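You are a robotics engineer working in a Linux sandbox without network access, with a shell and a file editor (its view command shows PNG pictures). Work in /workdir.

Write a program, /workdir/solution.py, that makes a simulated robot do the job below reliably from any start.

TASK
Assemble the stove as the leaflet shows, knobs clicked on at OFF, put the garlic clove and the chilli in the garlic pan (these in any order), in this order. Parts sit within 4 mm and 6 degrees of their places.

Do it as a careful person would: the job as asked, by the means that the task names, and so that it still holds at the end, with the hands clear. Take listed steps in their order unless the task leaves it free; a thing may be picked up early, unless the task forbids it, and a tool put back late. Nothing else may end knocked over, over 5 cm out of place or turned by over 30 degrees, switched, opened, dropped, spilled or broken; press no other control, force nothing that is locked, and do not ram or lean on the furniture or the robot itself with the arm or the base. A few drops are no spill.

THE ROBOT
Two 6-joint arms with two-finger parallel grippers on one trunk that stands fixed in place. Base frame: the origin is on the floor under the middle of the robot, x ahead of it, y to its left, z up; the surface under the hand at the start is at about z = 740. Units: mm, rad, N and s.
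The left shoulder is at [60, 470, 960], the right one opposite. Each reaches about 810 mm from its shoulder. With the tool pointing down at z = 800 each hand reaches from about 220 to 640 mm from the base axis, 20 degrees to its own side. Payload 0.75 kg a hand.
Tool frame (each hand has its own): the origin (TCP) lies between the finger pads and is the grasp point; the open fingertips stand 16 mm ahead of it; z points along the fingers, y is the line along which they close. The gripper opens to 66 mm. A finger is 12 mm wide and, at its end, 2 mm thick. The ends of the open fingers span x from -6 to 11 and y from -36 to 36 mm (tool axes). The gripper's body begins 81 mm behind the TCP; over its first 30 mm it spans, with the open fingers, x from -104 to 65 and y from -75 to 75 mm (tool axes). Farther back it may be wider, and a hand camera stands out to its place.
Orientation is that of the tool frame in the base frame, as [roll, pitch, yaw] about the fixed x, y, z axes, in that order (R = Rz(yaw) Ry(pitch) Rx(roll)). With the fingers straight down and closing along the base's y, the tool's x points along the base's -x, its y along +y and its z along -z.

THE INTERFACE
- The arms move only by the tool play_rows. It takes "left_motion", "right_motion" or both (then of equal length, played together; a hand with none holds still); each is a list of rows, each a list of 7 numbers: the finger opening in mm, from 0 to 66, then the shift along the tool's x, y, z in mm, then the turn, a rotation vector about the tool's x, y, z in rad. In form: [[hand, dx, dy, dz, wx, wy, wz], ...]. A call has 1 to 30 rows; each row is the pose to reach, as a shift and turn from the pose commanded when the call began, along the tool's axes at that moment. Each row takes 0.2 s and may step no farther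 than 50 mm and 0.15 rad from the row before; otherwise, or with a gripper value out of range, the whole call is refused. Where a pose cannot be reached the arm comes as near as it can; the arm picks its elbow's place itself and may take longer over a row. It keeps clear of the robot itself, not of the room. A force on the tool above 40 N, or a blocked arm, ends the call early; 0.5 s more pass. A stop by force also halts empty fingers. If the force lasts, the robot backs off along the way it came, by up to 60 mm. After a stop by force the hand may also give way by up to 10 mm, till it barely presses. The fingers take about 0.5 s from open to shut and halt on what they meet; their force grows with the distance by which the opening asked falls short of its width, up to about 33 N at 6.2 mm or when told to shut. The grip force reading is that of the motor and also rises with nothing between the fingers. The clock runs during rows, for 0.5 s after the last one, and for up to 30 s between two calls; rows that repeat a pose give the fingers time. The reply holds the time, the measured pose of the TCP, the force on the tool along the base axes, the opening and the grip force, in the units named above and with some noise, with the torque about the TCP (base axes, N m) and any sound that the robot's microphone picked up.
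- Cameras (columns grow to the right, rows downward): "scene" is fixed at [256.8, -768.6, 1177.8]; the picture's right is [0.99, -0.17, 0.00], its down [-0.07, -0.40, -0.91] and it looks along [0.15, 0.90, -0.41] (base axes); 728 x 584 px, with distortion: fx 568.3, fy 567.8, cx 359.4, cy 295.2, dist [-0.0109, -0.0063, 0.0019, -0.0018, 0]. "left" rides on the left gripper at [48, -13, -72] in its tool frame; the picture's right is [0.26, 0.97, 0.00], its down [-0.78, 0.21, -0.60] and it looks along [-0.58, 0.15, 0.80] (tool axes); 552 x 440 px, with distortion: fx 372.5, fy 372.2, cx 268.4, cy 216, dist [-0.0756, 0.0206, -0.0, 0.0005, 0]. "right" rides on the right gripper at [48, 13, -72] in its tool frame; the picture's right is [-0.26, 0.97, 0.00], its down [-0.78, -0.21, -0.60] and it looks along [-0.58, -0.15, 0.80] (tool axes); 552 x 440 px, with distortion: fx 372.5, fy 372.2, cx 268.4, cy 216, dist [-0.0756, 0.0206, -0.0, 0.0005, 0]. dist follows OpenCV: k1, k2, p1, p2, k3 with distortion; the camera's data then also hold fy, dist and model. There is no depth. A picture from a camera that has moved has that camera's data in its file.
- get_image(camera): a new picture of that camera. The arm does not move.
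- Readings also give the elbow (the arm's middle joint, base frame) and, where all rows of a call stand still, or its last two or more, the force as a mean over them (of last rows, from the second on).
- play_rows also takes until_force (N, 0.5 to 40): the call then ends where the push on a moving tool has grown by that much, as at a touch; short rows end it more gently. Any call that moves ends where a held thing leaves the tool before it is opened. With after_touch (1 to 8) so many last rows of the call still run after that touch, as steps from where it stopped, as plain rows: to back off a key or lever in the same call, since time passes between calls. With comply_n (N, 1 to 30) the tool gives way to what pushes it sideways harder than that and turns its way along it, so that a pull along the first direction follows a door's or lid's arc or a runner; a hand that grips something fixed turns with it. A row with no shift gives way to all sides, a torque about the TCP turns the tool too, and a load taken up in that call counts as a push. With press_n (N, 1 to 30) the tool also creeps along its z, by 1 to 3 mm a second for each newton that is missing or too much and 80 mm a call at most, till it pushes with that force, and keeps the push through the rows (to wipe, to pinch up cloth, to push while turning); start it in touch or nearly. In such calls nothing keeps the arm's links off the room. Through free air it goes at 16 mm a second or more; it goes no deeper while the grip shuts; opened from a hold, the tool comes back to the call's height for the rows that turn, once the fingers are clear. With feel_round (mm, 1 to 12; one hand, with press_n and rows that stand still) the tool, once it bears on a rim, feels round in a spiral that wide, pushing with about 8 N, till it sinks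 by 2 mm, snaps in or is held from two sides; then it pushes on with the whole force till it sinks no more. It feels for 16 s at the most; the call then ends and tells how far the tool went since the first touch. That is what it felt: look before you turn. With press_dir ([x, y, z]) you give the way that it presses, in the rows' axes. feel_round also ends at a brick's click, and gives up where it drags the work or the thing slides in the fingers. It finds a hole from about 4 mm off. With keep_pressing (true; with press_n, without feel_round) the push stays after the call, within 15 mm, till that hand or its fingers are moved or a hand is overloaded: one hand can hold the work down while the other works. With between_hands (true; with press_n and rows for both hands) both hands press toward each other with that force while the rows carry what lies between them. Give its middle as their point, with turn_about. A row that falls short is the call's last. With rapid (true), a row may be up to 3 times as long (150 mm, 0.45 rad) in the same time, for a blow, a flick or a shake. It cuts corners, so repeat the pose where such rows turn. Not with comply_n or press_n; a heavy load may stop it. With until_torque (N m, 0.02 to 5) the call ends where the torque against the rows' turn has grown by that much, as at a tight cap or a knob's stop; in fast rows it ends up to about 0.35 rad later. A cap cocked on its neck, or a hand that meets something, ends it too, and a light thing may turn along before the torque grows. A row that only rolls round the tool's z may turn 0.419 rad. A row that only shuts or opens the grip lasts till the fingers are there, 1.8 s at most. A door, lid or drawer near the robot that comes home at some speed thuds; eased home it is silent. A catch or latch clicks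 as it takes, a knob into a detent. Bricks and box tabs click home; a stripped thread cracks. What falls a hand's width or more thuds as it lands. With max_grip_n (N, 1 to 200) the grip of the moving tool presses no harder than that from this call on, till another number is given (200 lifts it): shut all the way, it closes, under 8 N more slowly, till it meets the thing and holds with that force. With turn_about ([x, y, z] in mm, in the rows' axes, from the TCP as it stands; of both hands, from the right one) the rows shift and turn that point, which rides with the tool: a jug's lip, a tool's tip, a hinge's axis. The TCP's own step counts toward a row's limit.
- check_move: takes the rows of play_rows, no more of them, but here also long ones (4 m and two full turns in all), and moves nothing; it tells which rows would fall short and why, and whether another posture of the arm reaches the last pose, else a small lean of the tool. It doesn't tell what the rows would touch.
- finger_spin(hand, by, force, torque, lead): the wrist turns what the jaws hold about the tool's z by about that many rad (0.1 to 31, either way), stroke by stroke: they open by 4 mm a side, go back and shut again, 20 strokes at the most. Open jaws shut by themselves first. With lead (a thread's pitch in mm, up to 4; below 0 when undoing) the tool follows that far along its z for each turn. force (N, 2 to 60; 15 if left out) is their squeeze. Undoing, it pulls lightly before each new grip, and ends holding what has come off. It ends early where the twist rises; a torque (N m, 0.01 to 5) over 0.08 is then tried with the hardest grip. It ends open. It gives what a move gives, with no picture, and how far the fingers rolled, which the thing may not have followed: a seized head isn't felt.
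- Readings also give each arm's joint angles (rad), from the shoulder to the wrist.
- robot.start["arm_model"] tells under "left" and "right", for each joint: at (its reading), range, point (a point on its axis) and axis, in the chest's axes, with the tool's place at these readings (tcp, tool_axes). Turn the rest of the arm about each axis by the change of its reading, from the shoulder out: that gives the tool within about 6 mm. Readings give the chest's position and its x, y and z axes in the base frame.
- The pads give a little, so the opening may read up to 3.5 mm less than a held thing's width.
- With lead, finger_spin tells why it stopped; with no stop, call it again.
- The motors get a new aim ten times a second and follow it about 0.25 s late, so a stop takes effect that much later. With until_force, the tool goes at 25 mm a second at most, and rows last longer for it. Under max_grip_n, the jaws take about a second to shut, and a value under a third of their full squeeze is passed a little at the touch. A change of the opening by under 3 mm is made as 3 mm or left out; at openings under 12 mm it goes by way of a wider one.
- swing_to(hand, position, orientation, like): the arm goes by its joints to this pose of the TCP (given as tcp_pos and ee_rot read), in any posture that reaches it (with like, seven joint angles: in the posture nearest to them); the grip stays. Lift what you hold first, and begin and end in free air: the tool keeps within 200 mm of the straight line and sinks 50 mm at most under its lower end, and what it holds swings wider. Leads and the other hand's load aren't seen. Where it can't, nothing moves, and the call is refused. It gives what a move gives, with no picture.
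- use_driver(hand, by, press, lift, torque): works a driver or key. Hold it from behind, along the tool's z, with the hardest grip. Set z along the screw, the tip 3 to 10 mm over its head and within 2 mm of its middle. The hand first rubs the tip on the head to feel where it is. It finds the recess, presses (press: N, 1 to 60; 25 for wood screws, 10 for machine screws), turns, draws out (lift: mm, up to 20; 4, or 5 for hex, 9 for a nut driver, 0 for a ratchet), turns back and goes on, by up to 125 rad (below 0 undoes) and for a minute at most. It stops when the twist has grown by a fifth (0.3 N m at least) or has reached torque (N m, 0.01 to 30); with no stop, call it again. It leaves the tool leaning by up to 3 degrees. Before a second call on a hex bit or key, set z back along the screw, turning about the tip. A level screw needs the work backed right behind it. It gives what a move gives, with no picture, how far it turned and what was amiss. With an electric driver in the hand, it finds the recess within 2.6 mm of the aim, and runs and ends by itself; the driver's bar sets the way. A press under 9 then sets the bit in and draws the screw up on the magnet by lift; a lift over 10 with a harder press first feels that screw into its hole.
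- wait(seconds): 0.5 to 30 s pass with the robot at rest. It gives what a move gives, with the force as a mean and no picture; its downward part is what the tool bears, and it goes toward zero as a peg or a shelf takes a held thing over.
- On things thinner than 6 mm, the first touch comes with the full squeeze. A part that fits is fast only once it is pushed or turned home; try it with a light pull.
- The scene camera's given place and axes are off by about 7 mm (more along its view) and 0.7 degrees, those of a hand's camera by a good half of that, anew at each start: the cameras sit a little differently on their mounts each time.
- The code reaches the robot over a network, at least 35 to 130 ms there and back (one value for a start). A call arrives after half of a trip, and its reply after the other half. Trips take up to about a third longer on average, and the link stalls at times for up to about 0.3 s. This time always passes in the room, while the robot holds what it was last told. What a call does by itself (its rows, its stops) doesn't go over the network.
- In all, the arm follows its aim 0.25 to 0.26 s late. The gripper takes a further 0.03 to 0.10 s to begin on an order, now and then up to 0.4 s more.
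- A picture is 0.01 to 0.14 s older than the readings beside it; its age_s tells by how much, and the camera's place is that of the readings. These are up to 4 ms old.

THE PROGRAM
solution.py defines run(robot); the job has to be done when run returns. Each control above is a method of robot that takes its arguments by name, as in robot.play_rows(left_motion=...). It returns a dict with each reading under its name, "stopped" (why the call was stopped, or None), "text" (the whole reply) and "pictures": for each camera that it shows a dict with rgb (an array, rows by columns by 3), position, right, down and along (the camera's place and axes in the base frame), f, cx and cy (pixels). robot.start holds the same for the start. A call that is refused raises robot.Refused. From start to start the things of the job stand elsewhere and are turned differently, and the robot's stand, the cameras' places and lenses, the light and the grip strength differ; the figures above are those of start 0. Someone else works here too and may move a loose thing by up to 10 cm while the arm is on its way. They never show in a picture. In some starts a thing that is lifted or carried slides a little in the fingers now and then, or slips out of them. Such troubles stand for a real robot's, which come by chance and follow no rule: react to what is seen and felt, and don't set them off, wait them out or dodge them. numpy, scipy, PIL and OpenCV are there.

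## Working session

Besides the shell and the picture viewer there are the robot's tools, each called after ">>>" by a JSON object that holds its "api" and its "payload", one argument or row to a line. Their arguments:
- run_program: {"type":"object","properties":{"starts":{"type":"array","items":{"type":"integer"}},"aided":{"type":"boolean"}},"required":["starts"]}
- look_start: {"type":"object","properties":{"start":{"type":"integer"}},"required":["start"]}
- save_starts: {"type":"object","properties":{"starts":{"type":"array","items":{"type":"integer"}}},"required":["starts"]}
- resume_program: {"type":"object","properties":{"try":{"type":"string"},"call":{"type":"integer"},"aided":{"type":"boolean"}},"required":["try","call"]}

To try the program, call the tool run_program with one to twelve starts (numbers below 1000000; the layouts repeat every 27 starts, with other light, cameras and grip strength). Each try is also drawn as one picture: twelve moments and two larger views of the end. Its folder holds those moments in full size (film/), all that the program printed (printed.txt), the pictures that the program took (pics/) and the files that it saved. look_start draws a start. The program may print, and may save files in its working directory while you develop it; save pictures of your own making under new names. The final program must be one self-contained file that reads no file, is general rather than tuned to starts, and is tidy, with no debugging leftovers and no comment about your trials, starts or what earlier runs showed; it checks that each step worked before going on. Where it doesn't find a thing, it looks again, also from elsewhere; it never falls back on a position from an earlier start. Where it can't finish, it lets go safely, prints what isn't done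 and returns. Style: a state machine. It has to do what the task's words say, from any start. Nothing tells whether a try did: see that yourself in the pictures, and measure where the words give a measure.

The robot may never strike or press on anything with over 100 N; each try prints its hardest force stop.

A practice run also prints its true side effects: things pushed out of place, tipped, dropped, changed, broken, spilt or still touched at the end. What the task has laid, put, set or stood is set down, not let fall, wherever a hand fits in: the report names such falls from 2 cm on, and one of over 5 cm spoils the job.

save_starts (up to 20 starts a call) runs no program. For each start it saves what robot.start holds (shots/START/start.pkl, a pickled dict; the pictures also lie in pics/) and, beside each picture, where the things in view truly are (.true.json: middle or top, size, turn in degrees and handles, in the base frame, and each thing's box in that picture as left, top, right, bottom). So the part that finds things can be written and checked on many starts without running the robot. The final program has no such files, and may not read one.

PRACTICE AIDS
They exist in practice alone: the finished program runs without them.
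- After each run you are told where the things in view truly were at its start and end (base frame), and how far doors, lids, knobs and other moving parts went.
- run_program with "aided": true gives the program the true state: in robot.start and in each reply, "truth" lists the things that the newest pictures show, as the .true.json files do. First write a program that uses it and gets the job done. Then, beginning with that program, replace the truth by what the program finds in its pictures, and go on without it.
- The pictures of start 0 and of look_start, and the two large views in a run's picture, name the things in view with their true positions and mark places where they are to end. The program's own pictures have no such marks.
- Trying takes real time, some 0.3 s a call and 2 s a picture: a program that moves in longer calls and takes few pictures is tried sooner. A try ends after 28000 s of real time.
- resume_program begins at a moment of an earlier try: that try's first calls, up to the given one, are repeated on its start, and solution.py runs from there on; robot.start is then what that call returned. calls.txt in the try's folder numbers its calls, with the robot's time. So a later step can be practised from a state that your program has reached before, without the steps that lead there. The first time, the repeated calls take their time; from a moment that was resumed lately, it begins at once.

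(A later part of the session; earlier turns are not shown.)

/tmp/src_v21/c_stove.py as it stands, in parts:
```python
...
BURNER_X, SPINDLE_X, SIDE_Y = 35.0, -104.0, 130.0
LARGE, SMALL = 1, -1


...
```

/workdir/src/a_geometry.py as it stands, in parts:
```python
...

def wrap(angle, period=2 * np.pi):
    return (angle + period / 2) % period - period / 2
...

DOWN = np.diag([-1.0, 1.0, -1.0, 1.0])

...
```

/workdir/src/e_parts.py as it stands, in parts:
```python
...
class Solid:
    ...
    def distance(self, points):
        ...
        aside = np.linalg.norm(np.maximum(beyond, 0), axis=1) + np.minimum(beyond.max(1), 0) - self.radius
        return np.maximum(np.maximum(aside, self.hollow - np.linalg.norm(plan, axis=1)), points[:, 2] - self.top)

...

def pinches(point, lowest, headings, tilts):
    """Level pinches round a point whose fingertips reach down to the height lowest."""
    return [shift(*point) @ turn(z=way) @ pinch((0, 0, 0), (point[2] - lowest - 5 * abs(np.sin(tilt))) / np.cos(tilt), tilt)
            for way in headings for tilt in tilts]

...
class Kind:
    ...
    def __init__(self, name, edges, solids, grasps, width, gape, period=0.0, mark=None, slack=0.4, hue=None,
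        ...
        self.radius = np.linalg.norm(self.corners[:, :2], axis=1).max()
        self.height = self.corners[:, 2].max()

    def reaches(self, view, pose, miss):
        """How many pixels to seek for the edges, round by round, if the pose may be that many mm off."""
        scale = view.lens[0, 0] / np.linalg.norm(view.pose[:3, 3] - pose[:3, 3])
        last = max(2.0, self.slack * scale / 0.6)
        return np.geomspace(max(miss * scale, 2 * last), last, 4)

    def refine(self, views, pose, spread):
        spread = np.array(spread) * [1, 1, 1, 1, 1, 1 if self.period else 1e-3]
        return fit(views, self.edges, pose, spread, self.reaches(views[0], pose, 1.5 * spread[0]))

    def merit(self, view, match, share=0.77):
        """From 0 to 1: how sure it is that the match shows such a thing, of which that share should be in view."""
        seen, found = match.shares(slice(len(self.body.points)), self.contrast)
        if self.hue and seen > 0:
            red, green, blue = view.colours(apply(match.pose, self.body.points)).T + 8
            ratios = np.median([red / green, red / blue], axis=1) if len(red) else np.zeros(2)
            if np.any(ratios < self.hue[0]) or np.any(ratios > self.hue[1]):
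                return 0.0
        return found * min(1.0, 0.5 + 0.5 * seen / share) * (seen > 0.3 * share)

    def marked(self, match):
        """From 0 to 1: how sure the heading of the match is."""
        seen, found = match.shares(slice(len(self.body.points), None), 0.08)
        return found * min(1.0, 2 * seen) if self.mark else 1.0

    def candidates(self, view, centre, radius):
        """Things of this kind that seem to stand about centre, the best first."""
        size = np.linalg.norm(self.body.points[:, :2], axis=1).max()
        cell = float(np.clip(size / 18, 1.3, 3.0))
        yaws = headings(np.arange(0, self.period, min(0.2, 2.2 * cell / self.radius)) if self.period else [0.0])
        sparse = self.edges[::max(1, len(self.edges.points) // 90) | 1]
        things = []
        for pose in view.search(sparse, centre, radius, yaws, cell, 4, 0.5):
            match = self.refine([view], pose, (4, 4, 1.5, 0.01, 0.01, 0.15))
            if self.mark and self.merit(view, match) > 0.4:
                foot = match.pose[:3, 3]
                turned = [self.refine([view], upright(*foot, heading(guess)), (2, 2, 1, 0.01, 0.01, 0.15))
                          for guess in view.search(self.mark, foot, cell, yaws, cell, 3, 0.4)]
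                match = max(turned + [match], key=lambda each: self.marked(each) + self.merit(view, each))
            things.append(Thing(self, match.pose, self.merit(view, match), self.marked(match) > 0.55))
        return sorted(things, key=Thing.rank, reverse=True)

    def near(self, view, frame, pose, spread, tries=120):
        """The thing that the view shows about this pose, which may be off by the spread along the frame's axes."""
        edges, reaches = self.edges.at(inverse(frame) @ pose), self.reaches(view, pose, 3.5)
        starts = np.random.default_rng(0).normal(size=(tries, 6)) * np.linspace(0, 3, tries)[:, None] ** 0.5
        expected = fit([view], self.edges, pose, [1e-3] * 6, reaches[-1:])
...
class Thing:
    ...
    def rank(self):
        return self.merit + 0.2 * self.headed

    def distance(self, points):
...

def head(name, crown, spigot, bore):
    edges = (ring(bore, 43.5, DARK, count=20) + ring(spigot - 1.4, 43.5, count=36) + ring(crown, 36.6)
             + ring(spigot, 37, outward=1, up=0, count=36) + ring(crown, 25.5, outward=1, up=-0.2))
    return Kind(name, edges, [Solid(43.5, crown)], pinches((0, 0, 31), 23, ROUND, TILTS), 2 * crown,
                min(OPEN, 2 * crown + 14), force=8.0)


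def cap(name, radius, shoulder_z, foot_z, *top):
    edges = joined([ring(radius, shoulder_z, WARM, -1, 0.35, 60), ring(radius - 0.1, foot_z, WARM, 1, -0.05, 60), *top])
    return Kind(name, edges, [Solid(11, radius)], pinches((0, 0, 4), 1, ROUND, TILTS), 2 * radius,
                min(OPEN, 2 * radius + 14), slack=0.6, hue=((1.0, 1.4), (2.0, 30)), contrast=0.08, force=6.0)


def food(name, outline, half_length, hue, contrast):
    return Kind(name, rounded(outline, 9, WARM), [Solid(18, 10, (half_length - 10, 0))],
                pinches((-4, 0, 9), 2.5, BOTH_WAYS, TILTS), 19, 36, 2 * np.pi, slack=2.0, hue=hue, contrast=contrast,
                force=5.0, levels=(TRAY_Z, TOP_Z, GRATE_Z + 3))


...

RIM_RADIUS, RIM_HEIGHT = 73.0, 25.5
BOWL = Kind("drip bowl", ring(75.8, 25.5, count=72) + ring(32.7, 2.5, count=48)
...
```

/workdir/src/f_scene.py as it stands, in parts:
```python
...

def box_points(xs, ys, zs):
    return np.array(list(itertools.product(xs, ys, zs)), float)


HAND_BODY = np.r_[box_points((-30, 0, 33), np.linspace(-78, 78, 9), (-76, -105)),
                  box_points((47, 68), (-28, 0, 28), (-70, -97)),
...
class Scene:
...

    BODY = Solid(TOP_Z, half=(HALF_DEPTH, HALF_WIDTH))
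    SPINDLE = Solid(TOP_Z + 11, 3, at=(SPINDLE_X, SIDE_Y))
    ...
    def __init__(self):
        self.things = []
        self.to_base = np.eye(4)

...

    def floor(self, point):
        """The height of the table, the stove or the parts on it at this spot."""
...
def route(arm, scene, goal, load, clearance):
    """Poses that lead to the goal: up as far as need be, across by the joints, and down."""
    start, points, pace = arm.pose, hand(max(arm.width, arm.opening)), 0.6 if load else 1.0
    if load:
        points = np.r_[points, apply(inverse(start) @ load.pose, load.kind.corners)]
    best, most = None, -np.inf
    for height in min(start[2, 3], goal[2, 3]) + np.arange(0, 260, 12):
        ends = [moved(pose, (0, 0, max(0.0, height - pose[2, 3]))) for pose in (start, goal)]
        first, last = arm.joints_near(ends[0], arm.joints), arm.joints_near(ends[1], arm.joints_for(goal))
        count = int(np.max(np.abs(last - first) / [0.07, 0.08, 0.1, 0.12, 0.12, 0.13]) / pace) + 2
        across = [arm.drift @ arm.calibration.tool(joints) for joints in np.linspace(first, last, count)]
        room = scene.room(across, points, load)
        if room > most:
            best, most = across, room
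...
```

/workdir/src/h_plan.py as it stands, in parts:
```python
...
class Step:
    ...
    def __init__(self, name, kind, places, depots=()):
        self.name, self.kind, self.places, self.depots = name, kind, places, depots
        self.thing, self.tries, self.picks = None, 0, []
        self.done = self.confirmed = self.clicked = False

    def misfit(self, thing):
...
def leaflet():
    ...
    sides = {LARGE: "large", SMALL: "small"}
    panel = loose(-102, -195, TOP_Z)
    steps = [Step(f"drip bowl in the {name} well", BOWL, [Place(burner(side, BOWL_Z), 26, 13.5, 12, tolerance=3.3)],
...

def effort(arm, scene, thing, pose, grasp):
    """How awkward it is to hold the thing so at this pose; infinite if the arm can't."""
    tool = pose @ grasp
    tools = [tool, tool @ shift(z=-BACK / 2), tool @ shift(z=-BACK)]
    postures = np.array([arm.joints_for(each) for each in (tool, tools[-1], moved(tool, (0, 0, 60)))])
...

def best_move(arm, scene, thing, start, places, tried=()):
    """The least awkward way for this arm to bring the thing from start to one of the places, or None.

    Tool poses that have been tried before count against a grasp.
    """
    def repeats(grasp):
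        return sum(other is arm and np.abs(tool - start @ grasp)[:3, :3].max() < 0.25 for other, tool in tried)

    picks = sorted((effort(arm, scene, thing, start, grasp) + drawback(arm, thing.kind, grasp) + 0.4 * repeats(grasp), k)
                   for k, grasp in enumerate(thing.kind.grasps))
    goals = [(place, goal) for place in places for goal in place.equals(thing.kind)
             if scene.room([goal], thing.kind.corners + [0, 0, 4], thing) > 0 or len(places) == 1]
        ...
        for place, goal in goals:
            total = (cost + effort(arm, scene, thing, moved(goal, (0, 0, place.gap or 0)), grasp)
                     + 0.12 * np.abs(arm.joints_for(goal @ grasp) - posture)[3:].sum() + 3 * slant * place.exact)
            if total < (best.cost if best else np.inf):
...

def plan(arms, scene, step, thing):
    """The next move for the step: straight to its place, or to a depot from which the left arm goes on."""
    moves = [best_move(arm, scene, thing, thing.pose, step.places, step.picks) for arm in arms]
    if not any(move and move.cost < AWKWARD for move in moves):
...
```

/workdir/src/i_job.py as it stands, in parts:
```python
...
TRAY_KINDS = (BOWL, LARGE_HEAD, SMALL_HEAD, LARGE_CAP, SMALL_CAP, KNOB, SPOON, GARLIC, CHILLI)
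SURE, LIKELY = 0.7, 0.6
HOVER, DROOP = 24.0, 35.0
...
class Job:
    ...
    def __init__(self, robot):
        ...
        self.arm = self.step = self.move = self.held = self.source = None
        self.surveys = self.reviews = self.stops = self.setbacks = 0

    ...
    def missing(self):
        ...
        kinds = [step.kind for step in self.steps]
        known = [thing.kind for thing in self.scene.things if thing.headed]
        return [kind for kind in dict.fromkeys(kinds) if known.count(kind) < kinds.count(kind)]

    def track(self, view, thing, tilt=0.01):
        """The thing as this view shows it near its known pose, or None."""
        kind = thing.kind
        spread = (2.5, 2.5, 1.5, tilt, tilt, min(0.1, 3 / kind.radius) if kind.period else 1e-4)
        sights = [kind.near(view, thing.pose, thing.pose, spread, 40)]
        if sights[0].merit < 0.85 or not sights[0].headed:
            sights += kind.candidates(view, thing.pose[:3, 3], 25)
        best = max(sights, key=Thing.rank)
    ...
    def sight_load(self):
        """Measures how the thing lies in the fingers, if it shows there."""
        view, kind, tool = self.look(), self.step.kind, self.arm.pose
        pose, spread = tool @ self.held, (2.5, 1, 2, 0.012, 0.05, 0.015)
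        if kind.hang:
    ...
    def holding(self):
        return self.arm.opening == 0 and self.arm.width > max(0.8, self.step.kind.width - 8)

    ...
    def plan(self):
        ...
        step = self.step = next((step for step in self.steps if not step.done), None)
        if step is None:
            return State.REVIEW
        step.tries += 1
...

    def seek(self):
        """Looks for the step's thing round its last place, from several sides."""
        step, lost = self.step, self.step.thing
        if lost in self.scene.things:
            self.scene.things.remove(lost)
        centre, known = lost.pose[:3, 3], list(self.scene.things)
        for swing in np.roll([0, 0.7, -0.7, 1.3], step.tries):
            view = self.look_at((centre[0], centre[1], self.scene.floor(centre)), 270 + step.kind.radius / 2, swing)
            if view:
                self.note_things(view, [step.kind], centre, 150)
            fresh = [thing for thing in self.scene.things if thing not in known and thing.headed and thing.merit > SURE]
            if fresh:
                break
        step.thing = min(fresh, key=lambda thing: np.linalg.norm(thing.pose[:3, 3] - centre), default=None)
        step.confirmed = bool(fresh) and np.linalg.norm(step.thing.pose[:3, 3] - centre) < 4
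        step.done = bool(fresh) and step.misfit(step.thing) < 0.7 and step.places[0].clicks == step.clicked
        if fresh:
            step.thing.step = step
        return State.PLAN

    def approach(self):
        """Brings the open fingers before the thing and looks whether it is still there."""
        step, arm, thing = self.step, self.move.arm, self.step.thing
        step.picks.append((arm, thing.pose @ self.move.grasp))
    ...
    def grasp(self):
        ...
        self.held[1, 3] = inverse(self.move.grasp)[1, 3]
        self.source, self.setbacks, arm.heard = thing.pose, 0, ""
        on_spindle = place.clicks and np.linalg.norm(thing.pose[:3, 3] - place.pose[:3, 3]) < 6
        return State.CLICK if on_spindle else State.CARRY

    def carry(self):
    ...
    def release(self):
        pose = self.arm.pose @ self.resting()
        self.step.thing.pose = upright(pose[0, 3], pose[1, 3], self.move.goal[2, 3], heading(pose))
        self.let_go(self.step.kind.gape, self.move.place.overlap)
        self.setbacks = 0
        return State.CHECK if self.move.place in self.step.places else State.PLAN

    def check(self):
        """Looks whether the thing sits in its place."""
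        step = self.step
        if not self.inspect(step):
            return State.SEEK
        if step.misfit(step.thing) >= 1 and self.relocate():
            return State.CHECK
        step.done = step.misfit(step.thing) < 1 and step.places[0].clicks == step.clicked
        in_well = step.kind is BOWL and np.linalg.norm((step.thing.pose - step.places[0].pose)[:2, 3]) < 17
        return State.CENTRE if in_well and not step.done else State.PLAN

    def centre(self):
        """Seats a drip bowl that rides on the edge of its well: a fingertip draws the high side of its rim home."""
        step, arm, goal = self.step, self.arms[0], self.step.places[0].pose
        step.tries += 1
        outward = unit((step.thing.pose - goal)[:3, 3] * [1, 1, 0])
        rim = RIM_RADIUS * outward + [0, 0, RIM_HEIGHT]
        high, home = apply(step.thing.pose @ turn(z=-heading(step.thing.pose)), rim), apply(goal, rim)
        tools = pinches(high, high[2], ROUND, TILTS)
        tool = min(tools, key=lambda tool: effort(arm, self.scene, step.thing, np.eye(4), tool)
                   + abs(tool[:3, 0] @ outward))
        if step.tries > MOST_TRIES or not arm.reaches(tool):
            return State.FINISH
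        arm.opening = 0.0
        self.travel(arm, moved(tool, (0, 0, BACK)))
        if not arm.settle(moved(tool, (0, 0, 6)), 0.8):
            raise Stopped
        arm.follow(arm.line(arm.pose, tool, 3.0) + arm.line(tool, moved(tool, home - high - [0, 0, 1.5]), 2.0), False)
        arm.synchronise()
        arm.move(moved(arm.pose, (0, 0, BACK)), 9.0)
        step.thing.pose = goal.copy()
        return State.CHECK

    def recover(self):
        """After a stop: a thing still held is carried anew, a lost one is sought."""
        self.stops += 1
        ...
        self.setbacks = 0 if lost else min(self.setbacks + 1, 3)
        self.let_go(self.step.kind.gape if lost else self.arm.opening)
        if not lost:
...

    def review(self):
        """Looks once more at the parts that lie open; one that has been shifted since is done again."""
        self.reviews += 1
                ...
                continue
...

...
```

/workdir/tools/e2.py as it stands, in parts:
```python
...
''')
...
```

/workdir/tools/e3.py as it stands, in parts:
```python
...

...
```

```bash
cd /workdir/tools; python - <<'E'
from ed import ed
ed('src/e_parts.py',
'''        return np.maximum(np.maximum(aside, self.hollow - np.linalg.norm(plan, axis=1)), points[:, 2] - self.top)''',
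'''        return np.max([aside, self.hollow - np.linalg.norm(plan, axis=1), points[:, 2] - self.top, -points[:, 2]], 0)''',
'''def pinches(point, lowest, headings, tilts):''','''def pinches(point, lowest, ways, tilts):''',
'''    return [shift(*point) @ turn(z=way) @ pinch((0, 0, 0), (point[2] - lowest - 5 * abs(np.sin(tilt))) / np.cos(tilt), tilt)
            for way in headings for tilt in tilts]''',
'''    return [upright(*point, way) @ pinch((0, 0, 0), (point[2] - lowest - 5 * abs(np.sin(tilt))) / np.cos(tilt), tilt)
            for way in ways for tilt in tilts]''',
'''        self.height = self.corners[:, 2].max()
''','''        self.height = self.corners[:, 2].max()
        self.cell = float(np.clip(np.linalg.norm(edges.points[:, :2], axis=1).max() / 18, 1.3, 3.0))
        self.pattern = self.edges[::max(1, len(self.edges.points) // 90) | 1]
        self.stances = headings(np.arange(0, period, min(0.2, 2.2 * self.cell / self.radius)) if period else [0.0])
        self.guises, self.guesses, self.sway, self.odds, self.waist = [self], 4, 0.01, 0.0, None

    def may_lie(self, tilts, spins=(0.0,), **changes):
        """Adds the guise of such a thing after a fall, leaning by one of the tilts after a spin about its own axis.

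        A guise with a waist has to be stood up again: it is pinched at that height, and falls onto its foot
        when it is let go leaning by less than its tipping.
        """
        guise = copy.copy(self)
        guise.stances, guise.guesses, guise.sway, guise.odds = [], 12, 0.12, -0.08
        vars(guise).update(changes)
        for tilt, spin in itertools.product(tilts, spins):
            pose = turn(x=tilt) @ turn(z=spin) @ shift(z=-self.height / 2)
            pose[2, 3] -= apply(pose, guise.corners)[:, 2].min()
            count = max(21, 2.2 * self.radius / self.cell) if self.period else 1 + 21 * np.sin(tilt)
            guise.stances += [yaw @ pose for yaw in headings(np.linspace(0, 2 * np.pi, round(count), endpoint=False))]
        self.guises.append(guise)

    def may_topple(self, figure, tilts, spins=(0.0,), **changes):
        self.may_lie(tilts, spins, **dict(
            dict(edges=figure, pattern=figure, body=figure, mark=None, corners=np.concatenate(figure.pieces),
                 cell=1.6, guesses=80, slack=0.7, force=15.0), **changes))
''',
'''        size = np.linalg.norm(self.body.points[:, :2], axis=1).max()
        cell = float(np.clip(size / 18, 1.3, 3.0))
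        yaws = headings(np.arange(0, self.period, min(0.2, 2.2 * cell / self.radius)) if self.period else [0.0])
        sparse = self.edges[::max(1, len(self.edges.points) // 90) | 1]
        things = []
        for pose in view.search(sparse, centre, radius, yaws, cell, 4, 0.5):
            match = self.refine([view], pose, (4, 4, 1.5, 0.01, 0.01, 0.15))
            if self.mark and self.merit(view, match) > 0.4:
                foot = match.pose[:3, 3]
                turned = [self.refine([view], upright(*foot, heading(guess)), (2, 2, 1, 0.01, 0.01, 0.15))
                          for guess in view.search(self.mark, foot, cell, yaws, cell, 3, 0.4)]
                match = max(turned + [match], key=lambda each: self.marked(each) + self.merit(view, each))
            things.append(Thing(self, match.pose, self.merit(view, match), self.marked(match) > 0.55))
        return sorted(things, key=Thing.rank, reverse=True)
''','''        things, spread = [], (3 if self.waist else 4,) * 2 + (1.3 + 20 * self.sway, self.sway, self.sway, 0.15)
        for pose in view.search(self.pattern, centre, radius, self.stances, self.cell, self.guesses, 0.5):
            match = self.refine([view], pose, spread)
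            if self.mark and self.period and self.merit(view, match) > 0.4:
                foot = match.pose[:3, 3]
                turned = [self.refine([view], upright(*foot, heading(guess)), (2, 2, 1, self.sway, self.sway, 0.15))
                          for guess in view.search(self.mark, foot, self.cell, self.stances, self.cell, 3, 0.4)]
                match = max(turned + [match], key=lambda each: self.marked(each) + self.merit(view, each))
            things.append(Thing(self, match.pose, self.merit(view, match), self.marked(match) > 0.55))
        return sorted(things, key=Thing.rank, reverse=True)

    def confirm(self, pose, view, views):
        """The thing that one of the views shows at this pose, as all of them place it."""
        ray, spread = unit(pose[:3, 3] - view.pose[:3, 3]), (2, 2, 2, self.sway, self.sway, 0.1)
        pose = max((self.refine(views, moved(pose, depth * ray), spread) for depth in np.arange(-24, 25, 8)),
                   key=lambda match: match.found).pose
        matches = [self.refine([each], pose, (1, 1, 1, 0.02, 0.02, 0.02)) for each in views]
        merits = sorted(self.merit(each, match) for each, match in zip(views, matches))
        return Thing(self, pose, np.mean(merits[1:] + merits), np.median(list(map(self.marked, matches))) > 0.55)
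''',
'''        edges, reaches = self.edges.at(inverse(frame) @ pose), self.reaches(view, pose, 3.5)
''','''        edges = self.edges.seen_from(apply(inverse(pose), view.pose[:3, 3])).at(inverse(frame) @ pose)
        reaches = self.reaches(view, pose, 3.5)
''',
'''        return self.merit + 0.2 * self.headed
''','''        return self.merit + 0.2 * self.headed + self.kind.odds

    def middle(self):
        return apply(self.pose, (0, 0, self.kind.height / 2))

    def bottom(self):
        return apply(self.pose, self.kind.corners)[:, 2].min()
''',
'''    return Kind(name, edges, [Solid(43.5, crown)], pinches((0, 0, 31), 23, ROUND, TILTS), 2 * crown,
                min(OPEN, 2 * crown + 14), force=8.0)
''','''    kind = Kind(name, edges, [Solid(43.5, crown)], pinches((0, 0, 31), 23, ROUND, TILTS), 2 * crown,
                min(OPEN, 2 * crown + 14), force=8.0)
    figure = Figure([lathed((17, 0), (17, 17.5)), lathed((17, 17.5), (crown, 26.2), (crown, 36.8)),
                     lathed((spigot, 36.8), (spigot, 42), (spigot - 1.4, 43.5))], ANY,
                    ring(bore + 0.5, 43.5, count=16), ring(spigot - 1.4, 43.5, count=20),
                    ring(17, 0, up=-1, count=20), ring(bore + 1.9, 0, up=-1, count=16))
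    kind.may_topple(figure, np.linspace(0.3, np.pi, 11), waist=31, tipping=0.3)
    return kind
''',
'''def head(name, crown''','''def lathed(*profile):
    """Corners of a round body with these (radius, height) pairs."""
    return np.concatenate([circle(radius, z, 28) for radius, z in profile])


def head(name, crown''',
'''    return Kind(name, edges, [Solid(11, radius)], pinches((0, 0, 4), 1, ROUND, TILTS), 2 * radius,
                min(OPEN, 2 * radius + 14), slack=0.6, hue=((1.0, 1.4), (2.0, 30)), contrast=0.08, force=6.0)
''','''    kind = Kind(name, edges, [Solid(11, radius)], pinches((0, 0, 4), 1, ROUND, TILTS), 2 * radius,
                min(OPEN, 2 * radius + 14), slack=0.6, hue=((1.0, 1.4), (2.0, 30)), contrast=0.08, force=6.0)
    disc, recess = [lathed((radius, 0), (radius, 8), (radius - 3, 10.5))], ring(radius - 6, 0, up=-1, count=36)
    figure = Figure(disc, WARM)
    kind.may_topple(figure, (0.4, 0.7, 1.0, 1.3), waist=4.5, tipping=1.15, guesses=20)
    kind.may_topple(Figure(disc, WARM, recess), (1.9, 2.2, 2.5, 2.8, np.pi), waist=4.5, tipping=1.15, guesses=20,
                    body=figure, mark=recess, odds=0.12)
    return kind
''',
'''    return Kind(name, rounded(outline, 9, WARM), [Solid(18, 10, (half_length - 10, 0))],
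                pinches((-4, 0, 9), 2.5, BOTH_WAYS, TILTS), 19, 36, 2 * np.pi, slack=2.0, hue=hue, contrast=contrast,
                force=5.0, levels=(TRAY_Z, TOP_Z, GRATE_Z + 3))
''','''    kind = Kind(name, rounded(outline, 9, WARM), [Solid(18, 10, (half_length - 10, 0))],
                pinches((-4, 0, 9), 2.5, BOTH_WAYS, TILTS), 19, 36, 2 * np.pi, slack=2.0, hue=hue, contrast=contrast,
                force=5.0, levels=(TRAY_Z, TOP_Z, GRATE_Z + 3))
    mirrored = rounded(np.array(outline)[::-1] * [1, -1, 1], 9, WARM)
    kind.may_lie([0.0], edges=mirrored, pattern=mirrored, body=mirrored, guesses=4, sway=0.01, odds=0.0)
    return kind
''')
open('/workdir/src/e_parts.py','a').write('''
BOWL.may_lie((0.15, 0.35, 0.55), guesses=25)
SUPPORT.may_lie((0.2, 0.4), (0, np.pi / 4))
SPOON.may_lie([0.25], (-np.pi / 2, np.pi / 2))
PAN.may_lie([0.0])
KNOB.may_topple(Figure([lathed((19.5, 0), (17.7, 8)), box_points((-17.3, 17.3), (-5.5, 5.5), (8, 25))], DARK),
                (0.5, 1.0, 1.5, 1.85, 2.25, 2.7, np.pi), (0, np.pi / 2), waist=5, tipping=0.8, width=38, gape=54)
''')
ed('src/f_scene.py','''def box_points(xs, ys, zs):
    return np.array(list(itertools.product(xs, ys, zs)), float)


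''','','BODY = Solid(TOP_Z, half','BODY = Solid(TOP_Z - 2, half',
'''    def floor(self, point):''','''    def admits(self, new):
        """Whether the thing could be resting there, and isn't a known one of about its size."""
        alike = (thing for thing in self.things if 0.6 < thing.kind.radius / new.kind.radius < 1.7)
        return (TABLE_Z - 8 < new.bottom() < self.floor(new.middle()) + 35
                and all(np.linalg.norm(thing.middle() - new.middle()) > 17 for thing in alike))

    def floor(self, point):''',
'''    """Poses that lead to the goal: up as far as need be, across by the joints, and down."""''','''    """Poses that lead to the goal: up as far as need be, across, with a load straight if that can be, and down."""''',
'''        room = scene.room(across, points, load)
''','''        if load:
            line = np.linspace(across[0][:3, 3], across[-1][:3, 3], count)
            straight = [moved(pose, point - pose[:3, 3]) for pose, point in zip(across, line)]
            across = straight if all(map(arm.reaches, straight)) else across
        room = scene.room(across, points, load)
''')
ed('src/a_geometry.py','''def wrap(angle''','''def box_points(xs, ys, zs):
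    return np.array(list(itertools.product(xs, ys, zs)), float)


def wrap(angle''')
ed('src/h_plan.py','''        self.thing, self.tries, self.picks = None, 0, []
        self.done = self.confirmed = self.clicked = False
''','''        self.thing, self.tries, self.nudges, self.picks = None, 0, 0, []
        self.done = self.confirmed = self.clicked = self.reviewed = False

    def covers(self, other):
        here, there = self.places[0].pose[:3, 3], other.places[0].pose[:3, 3]
        return np.hypot(*(here - there)[:2]) < 5 and self.kind.radius > other.kind.radius
''',
'''    def repeats(grasp):
        return sum(other is arm and np.abs(tool - start @ grasp)[:3, :3].max() < 0.25 for other, tool in tried)

    picks = sorted((effort(arm, scene, thing, start, grasp) + drawback(arm, thing.kind, grasp) + 0.4 * repeats(grasp), k)
                   for k, grasp in enumerate(thing.kind.grasps))
''','''    picks = sorted((effort(arm, scene, thing, start, grasp) + drawback(arm, thing.kind, grasp)
                    + repetition(arm, start @ grasp, tried), k) for k, grasp in enumerate(thing.kind.grasps))
''','''    """The least awkward way for this arm to bring the thing from start to one of the places, or None.

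    Tool poses that have been tried before count against a grasp.
    """
''','''    """The least awkward way for this arm to bring the thing from start to one of the places, or None."""
''','''def best_move(arm''','''def repetition(arm, tool, tried):
    """What speaks against a tool pose that is like those (arm, pose) pairs that have been tried before."""
    return 0.4 * sum(other is arm and np.abs(tool - pose)[:3, :3].max() < 0.25 for other, pose in tried)


def best_move(arm''',
'''def plan(arms, scene, step, thing):
    """The next move for the step: straight to its place, or to a depot from which the left arm goes on."""
''','''def righting(arm, scene, thing, spots, tried):
    """The move by which this arm best turns a toppled thing toward upright and sets it on a spot, or None."""
    kind, waist = thing.kind, apply(thing.pose, (0, 0, thing.kind.waist))
    ways = np.arctan2(*thing.pose[1::-1, 2]) + (ROUND if abs(thing.pose[2, 2]) > 0.98 else np.array(BOTH_WAYS))
    options, best = [], None
    for tilt in np.arange(-0.9, 0.95, 0.1):
        tools = pinches(waist, max(waist[2] - 8, thing.bottom() + 1), ways, [tilt])
        cost, k = min((effort(arm, scene, thing, np.eye(4), tool, thing) + repetition(arm, tool, tried), k)
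                      for k, tool in enumerate(tools))
        grasp = inverse(thing.pose) @ tools[k]
        for slant in np.arange(-1.4, 1.45, 0.1):
            pose = turn(y=slant) @ DOWN @ inverse(grasp)
            pose[:3, 3] -= np.r_[apply(pose, (0, 0, kind.waist))[:2], apply(pose, kind.corners)[:, 2].min()]
            options.append((cost + 2.5 * lean(pose) + 3 * (lean(pose) > kind.tipping), abs(slant), grasp, pose))
    for cost, slant, grasp, pose in sorted(options, key=lambda option: option[0] + option[1]):
        if cost + slant + 0.3 >= (best.cost if best else np.inf):
            break
        for spot, yaw in itertools.product(spots, ROUND[::2]):
            goal = upright(*spot, yaw) @ pose
            total = cost + effort(arm, scene, thing, goal, grasp) + (spot[2] > TRAY_Z + 5) * (lean(pose) > kind.tipping)
            if total < (best.cost if best else np.inf):
                best = Move(total, arm, grasp, Place(goal, tolerance=np.inf), goal)
    return best


def plan(arms, scene, step, thing):
    """The next move for the step: straight to its place, or to a depot from which the left arm goes on."""
    if thing.kind.waist:
        spots = scene.clearings(thing)
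        moves = [righting(arm, scene, thing, spots, step.picks) for arm in arms]
        return min(filter(None, moves), key=lambda move: move.cost, default=None)
''',
'''def effort(arm, scene, thing, pose, grasp):
    """How awkward it is to hold the thing so at this pose; infinite if the arm can't."""
    tool = pose @ grasp
''','''def effort(arm, scene, thing, pose, tool):
    """How awkward this tool pose is, with the thing at that pose; infinite if the arm can't take it."""
''','effort(arm, scene, thing, start, grasp)','effort(arm, scene, thing, start, start @ grasp)',
'''            total = (cost + effort(arm, scene, thing, moved(goal, (0, 0, place.gap or 0)), grasp)
''','''            last = moved(goal, (0, 0, place.gap or 0))
            total = (cost + effort(arm, scene, thing, last, last @ grasp)
''','effort(arm, scene, thing, np.eye(4), tool, thing)','effort(arm, scene, thing, thing.pose, tool)',
'''            total = cost + effort(arm, scene, thing, goal, grasp) + (spot[2] > TRAY_Z + 5) * (lean(pose) > kind.tipping)
''','''            may_roll_off = spot[2] == TOP_Z and lean(pose) > kind.tipping
            total = cost + effort(arm, scene, thing, goal, goal @ grasp) + may_roll_off
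''','panel = loose(-102, -195, TOP_Z)','panel = loose(*PANEL)')
ed('src/c_stove.py','LARGE, SMALL = 1, -1\n','PANEL = (-102.0, -195.0, TOP_Z)\nLARGE, SMALL = 1, -1\n')
ed('src/f_scene.py','''        self.things = []
        self.to_base''','''        self.things, self.vacated = [], []
        self.to_base''','''    def floor(self, point):''','''    def clearings(self, thing):
        """Level spots with room for the thing: the nearest that parts were taken from, and the stove's panel."""
        def clear(spots):
            return [spot for spot in spots if self.distance(circle(thing.kind.radius, 14) + spot, thing).min() > 8]

        return clear(sorted(self.vacated, key=lambda spot: np.linalg.norm(spot - thing.middle())))[:3] + clear([PANEL])

    def floor(self, point):''')

s=open('/workdir/src/i_job.py').read()
a=s.index('    def seek(self)'); b=s.index('    def approach(self)')
s=s[:a]+'''    def seek(self):
        """Looks for the step's thing, whichever way it lies: round its last place first, then farther and farther."""
        step, lost = self.step, self.step.thing
        self.scene.things.remove(lost)
        last, refuted = lost.middle(), []
        grid = sorted(HUNTING_GROUND, key=lambda spot: np.linalg.norm((spot - last)[:2]))
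        for count, spot in enumerate([last] * 3 + grid[:14] + [last] * 2):
            view = self.look_at((spot[0], spot[1], self.scene.floor(spot)), 260 + step.kind.radius / 2,
                                (0, 1.1, -1.1, 0.5, -0.5)[(count + step.tries - 1) % 5])
            levels = {*step.kind.levels, step.places[0].pose[2, 3]} if view else ()
            guesses = [guess for level in levels for guess in self.guesses(view, (spot[0], spot[1], level), 130)]
            for guess in sorted(guesses, key=Thing.rank, reverse=True)[:3]:
                if all(np.linalg.norm(guess.middle() - other.middle()) > 25 for other in refuted):
                    refuted.append(guess)
                    thing = self.examine(guess)
                    if thing:
                        step.thing, thing.step = thing, step
                        self.scene.things.append(thing)
                        step.confirmed = np.linalg.norm(thing.middle() - last) < 4
                        return self.verdict()
        return State.FINISH

'''+s[b:]
a=s.index('    def check(self)'); b=s.index('    def recover(self)')
s=s[:a]+'''    def check(self):
        """Looks whether the thing sits in its place."""
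        if not self.inspect(self.step):
            return State.SEEK
        return State.CHECK if self.step.misfit(self.step.thing) >= 1 and self.relocate() else self.verdict()

    def centre(self):
        """Draws a thing home with a fingertip: the pan by its floor, a drip bowl by the high side of its rim."""
        step, arm, goal = self.step, self.arms[0], self.step.places[0].pose
        step.tries += 1
        way = unit((goal - step.thing.pose)[:3, 3] * [1, 1, 0])
        spot, depth = (RIM_HEIGHT * UP - RIM_RADIUS * way, 1.5) if step.kind is BOWL else (PAN_FLOOR * UP, 2.5)
        start = apply(step.thing.pose @ turn(z=-heading(step.thing.pose)), spot)
        tool = min(pinches(start, start[2], ROUND, TILTS), key=lambda tool: abs(tool[:3, 0] @ way)
                   + effort(arm, self.scene, step.thing, step.thing.pose, tool))
        if step.tries > MOST_TRIES or not arm.reaches(tool):
            return State.FINISH
        arm.opening = 0.0
        self.travel(arm, moved(tool, BACK * UP))
        if not arm.settle(moved(tool, 6 * UP), 0.8):
            raise Stopped
        arm.move(moved(tool, -depth * UP), 3.0, free=False)
        end = apply(arm.pose, TIPS_Z * UP) + goal[:3, 3] + spot - start
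        aim = moved(tool, (goal[:3, 3] + spot - start - depth) * UP)
        for _ in range(4):
            lack = (end - apply(arm.pose, TIPS_Z * UP)) * [1, 1, 0]
            if lack @ way > 0.7:
                aim = moved(aim, lack)
                arm.move(aim, 2.0, free=False)
        arm.synchronise()
        arm.move(moved(arm.pose, BACK * UP), 9.0)
        step.thing.pose = goal.copy()
        return State.CHECK

'''+s[b:]
a=s.index('    def review(self)'); b=s.index('    def finish(self)')
s=s[:a]+'''    def review(self):
        """Looks again at the open parts that the coming step covers, or at last at all; a shifted one is done anew."""
        coming, done = self.step, [step for step in self.steps if step.done]
        for step in done:
            if (not coming or coming.covers(step)) and not any(other.covers(step) for other in done):
                self.step, seen = step, self.inspect(step)
                if not seen or step.misfit(step.thing) > 1.25:
                    step.done, step.tries = False, step.tries + 1
                    return State.CHECK if step.tries <= MOST_TRIES else State.FINISH
        if coming:
            coming.reviewed = True
        return State.PLAN if coming else State.FINISH

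'''+s[b:]
open('/workdir/src/i_job.py','w').write(s)
ed('src/a_geometry.py','DOWN = np.diag','UP = np.array([0.0, 0.0, 1.0])\nDOWN = np.diag')
ed('src/e_parts.py','RIM_RADIUS, RIM_HEIGHT = 73.0, 25.5','RIM_RADIUS, RIM_HEIGHT, PAN_FLOOR = 73.0, 25.5, 4.0')
ed('src/i_job.py','''        if step is None:
            return State.REVIEW''','''        if step is None or not step.reviewed:
            return State.REVIEW''',
'self.surveys = self.reviews = self.stops','self.surveys = self.stops',
'SURE, LIKELY = ','HUNTING_GROUND = box_points(np.arange(-160, 330, 160), np.arange(-720, 600, 160), [TABLE_Z])\nSURE, LIKELY = ',
'''        known = [thing.kind for thing in self.scene.things if thing.headed]
        return [kind for kind in dict.fromkeys(kinds) if known.count(kind) < kinds.count(kind)]
''','''        known = [thing.kind.name for thing in self.scene.things if thing.headed]
        return [kind for kind in dict.fromkeys(kinds) if known.count(kind.name) < kinds.count(kind)]

    def guesses(self, view, centre, radius):
        """What in the view may be the step's thing, in any of its guises; the best first."""
        things = [thing for guise in self.step.kind.guises for thing in guise.candidates(view, centre, radius)]
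        return sorted((thing for thing in things if thing.merit > 0.55 and self.scene.admits(thing)),
                      key=Thing.rank, reverse=True)

    def examine(self, guess):
        """The thing that close looks from three sides show where it was guessed to be, or None."""
        centre = np.r_[guess.middle()[:2], guess.bottom()]
        views = [self.look_at(guess.middle(), 190 + guess.kind.radius / 2, swing) for swing in (0.0, 1.1, -1.1)]
        views, things = list(filter(None, views)), []
        for view in views:
            guesses = self.guesses(view, centre, 25) + [guess]
            for guise in self.step.kind.guises:
                things += [guise.confirm(each.pose, view, views)
                           for each in [each for each in guesses if each.kind is guise][:2]]
        return max((thing for thing in things if thing.merit > SURE and thing.headed and self.scene.admits(thing)),
                   key=Thing.rank, default=None)

    def verdict(self):
        """Marks the step as done if its thing sits right; otherwise gives the state that comes next for it."""
        step, offset = self.step, (self.step.thing.pose - self.step.places[0].pose)[:3, 3]
        step.done = step.misfit(step.thing) < 1 and step.places[0].clicks == step.clicked
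        near = step.kind in (BOWL, PAN) and 2 < np.hypot(*offset[:2]) < 17 and offset[2] < 15
        step.nudges += near and not step.done
        return State.CENTRE if near and not step.done and step.nudges % 3 else State.PLAN
''',
'''    def track(self, view, thing, tilt=0.01):
        """The thing as this view shows it near its known pose, or None."""
        kind = thing.kind
''','''    def track(self, view, thing, tilt=0.01):
        """The thing as this view shows it near its known pose, or None."""
        kind, tilt = thing.kind, max(tilt, thing.kind.sway / 3)
''','''        if sights[0].merit < 0.85 or not sights[0].headed:
''','''        if (sights[0].merit < 0.85 or not sights[0].headed) and lean(thing.pose) < 0.15:
''',
'''        view, kind, tool = self.look(), self.step.kind, self.arm.pose
''','''        view, kind, tool = self.look(), self.step.thing.kind, self.arm.pose
''','max(0.8, self.step.kind.width - 8)','max(0.8, self.step.thing.kind.width - 8)',
'''        self.source, self.setbacks, arm.heard = thing.pose, 0, ""
''','''        self.source, self.setbacks, arm.heard = thing.pose, 0, ""
        if abs(thing.pose[2, 3] - TRAY_Z) < 3 and lean(thing.pose) < 0.05:
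            self.scene.vacated.append(thing.pose[:3, 3])
''',
'''        pose = self.arm.pose @ self.resting()
        self.step.thing.pose = upright(pose[0, 3], pose[1, 3], self.move.goal[2, 3], heading(pose))
        self.let_go(self.step.kind.gape, self.move.place.overlap)
        self.setbacks = 0
        return State.CHECK''','''        thing, pose = self.step.thing, self.arm.pose @ self.resting()
        thing.pose = pose if thing.kind.waist else upright(*pose[:2, 3], self.move.goal[2, 3], heading(pose))
        self.let_go(thing.kind.gape, self.move.place.overlap)
        self.setbacks = 0
        if thing.kind.waist:
            return State.SEEK
        return State.CHECK''',
'self.let_go(self.step.kind.gape if lost else','self.let_go(lost.kind.gape if lost else',
'''            self.let_go(self.step.kind.gape)
        self.park()''','''            self.let_go(self.step.thing.kind.gape)
        self.park()''')
E
cd ..; ./build.sh trace; grep -n "step.kind" src/i_job.py
```

```text
1986 solution.py
123:        kinds = [step.kind for step in self.steps]
129:        things = [thing for guise in self.step.kind.guises for thing in guise.candidates(view, centre, radius)]
140:            for guise in self.step.kind.guises:
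150:        near = step.kind in (BOWL, PAN) and 2 < np.hypot(*offset[:2]) < 17 and offset[2] < 15
166:        thing, kind, views = step.thing, step.kind, []
197:        return self.move.drooping(self.held, 0.0) if self.step.kind.hang else self.held
201:        move, heel, offset = self.move, self.step.kind.heel, np.array([0.0, 0.0, height])
297:        wanted = sum(other.kind is step.kind and not other.done for other in self.steps)
298:        free = [thing for thing in self.scene.things if thing.kind is step.kind and thing.step is None]
314:            view = self.look_at((spot[0], spot[1], self.scene.floor(spot)), 260 + step.kind.radius / 2,
316:            levels = {*step.kind.levels, step.places[0].pose[2, 3]} if view else ()
367:        if self.step.kind.hang:
368:            self.held = self.move.drooping(self.held, self.step.kind.hang - slope_of(self.move.grasp))
369:        self.travel(arm, self.over_goal(self.move.place.entry + HOVER + DROOP * bool(self.step.kind.hang)))
425:        spot, depth = (RIM_HEIGHT * UP - RIM_RADIUS * way, 1.5) if step.kind is BOWL else (PAN_FLOOR * UP, 2.5)
```

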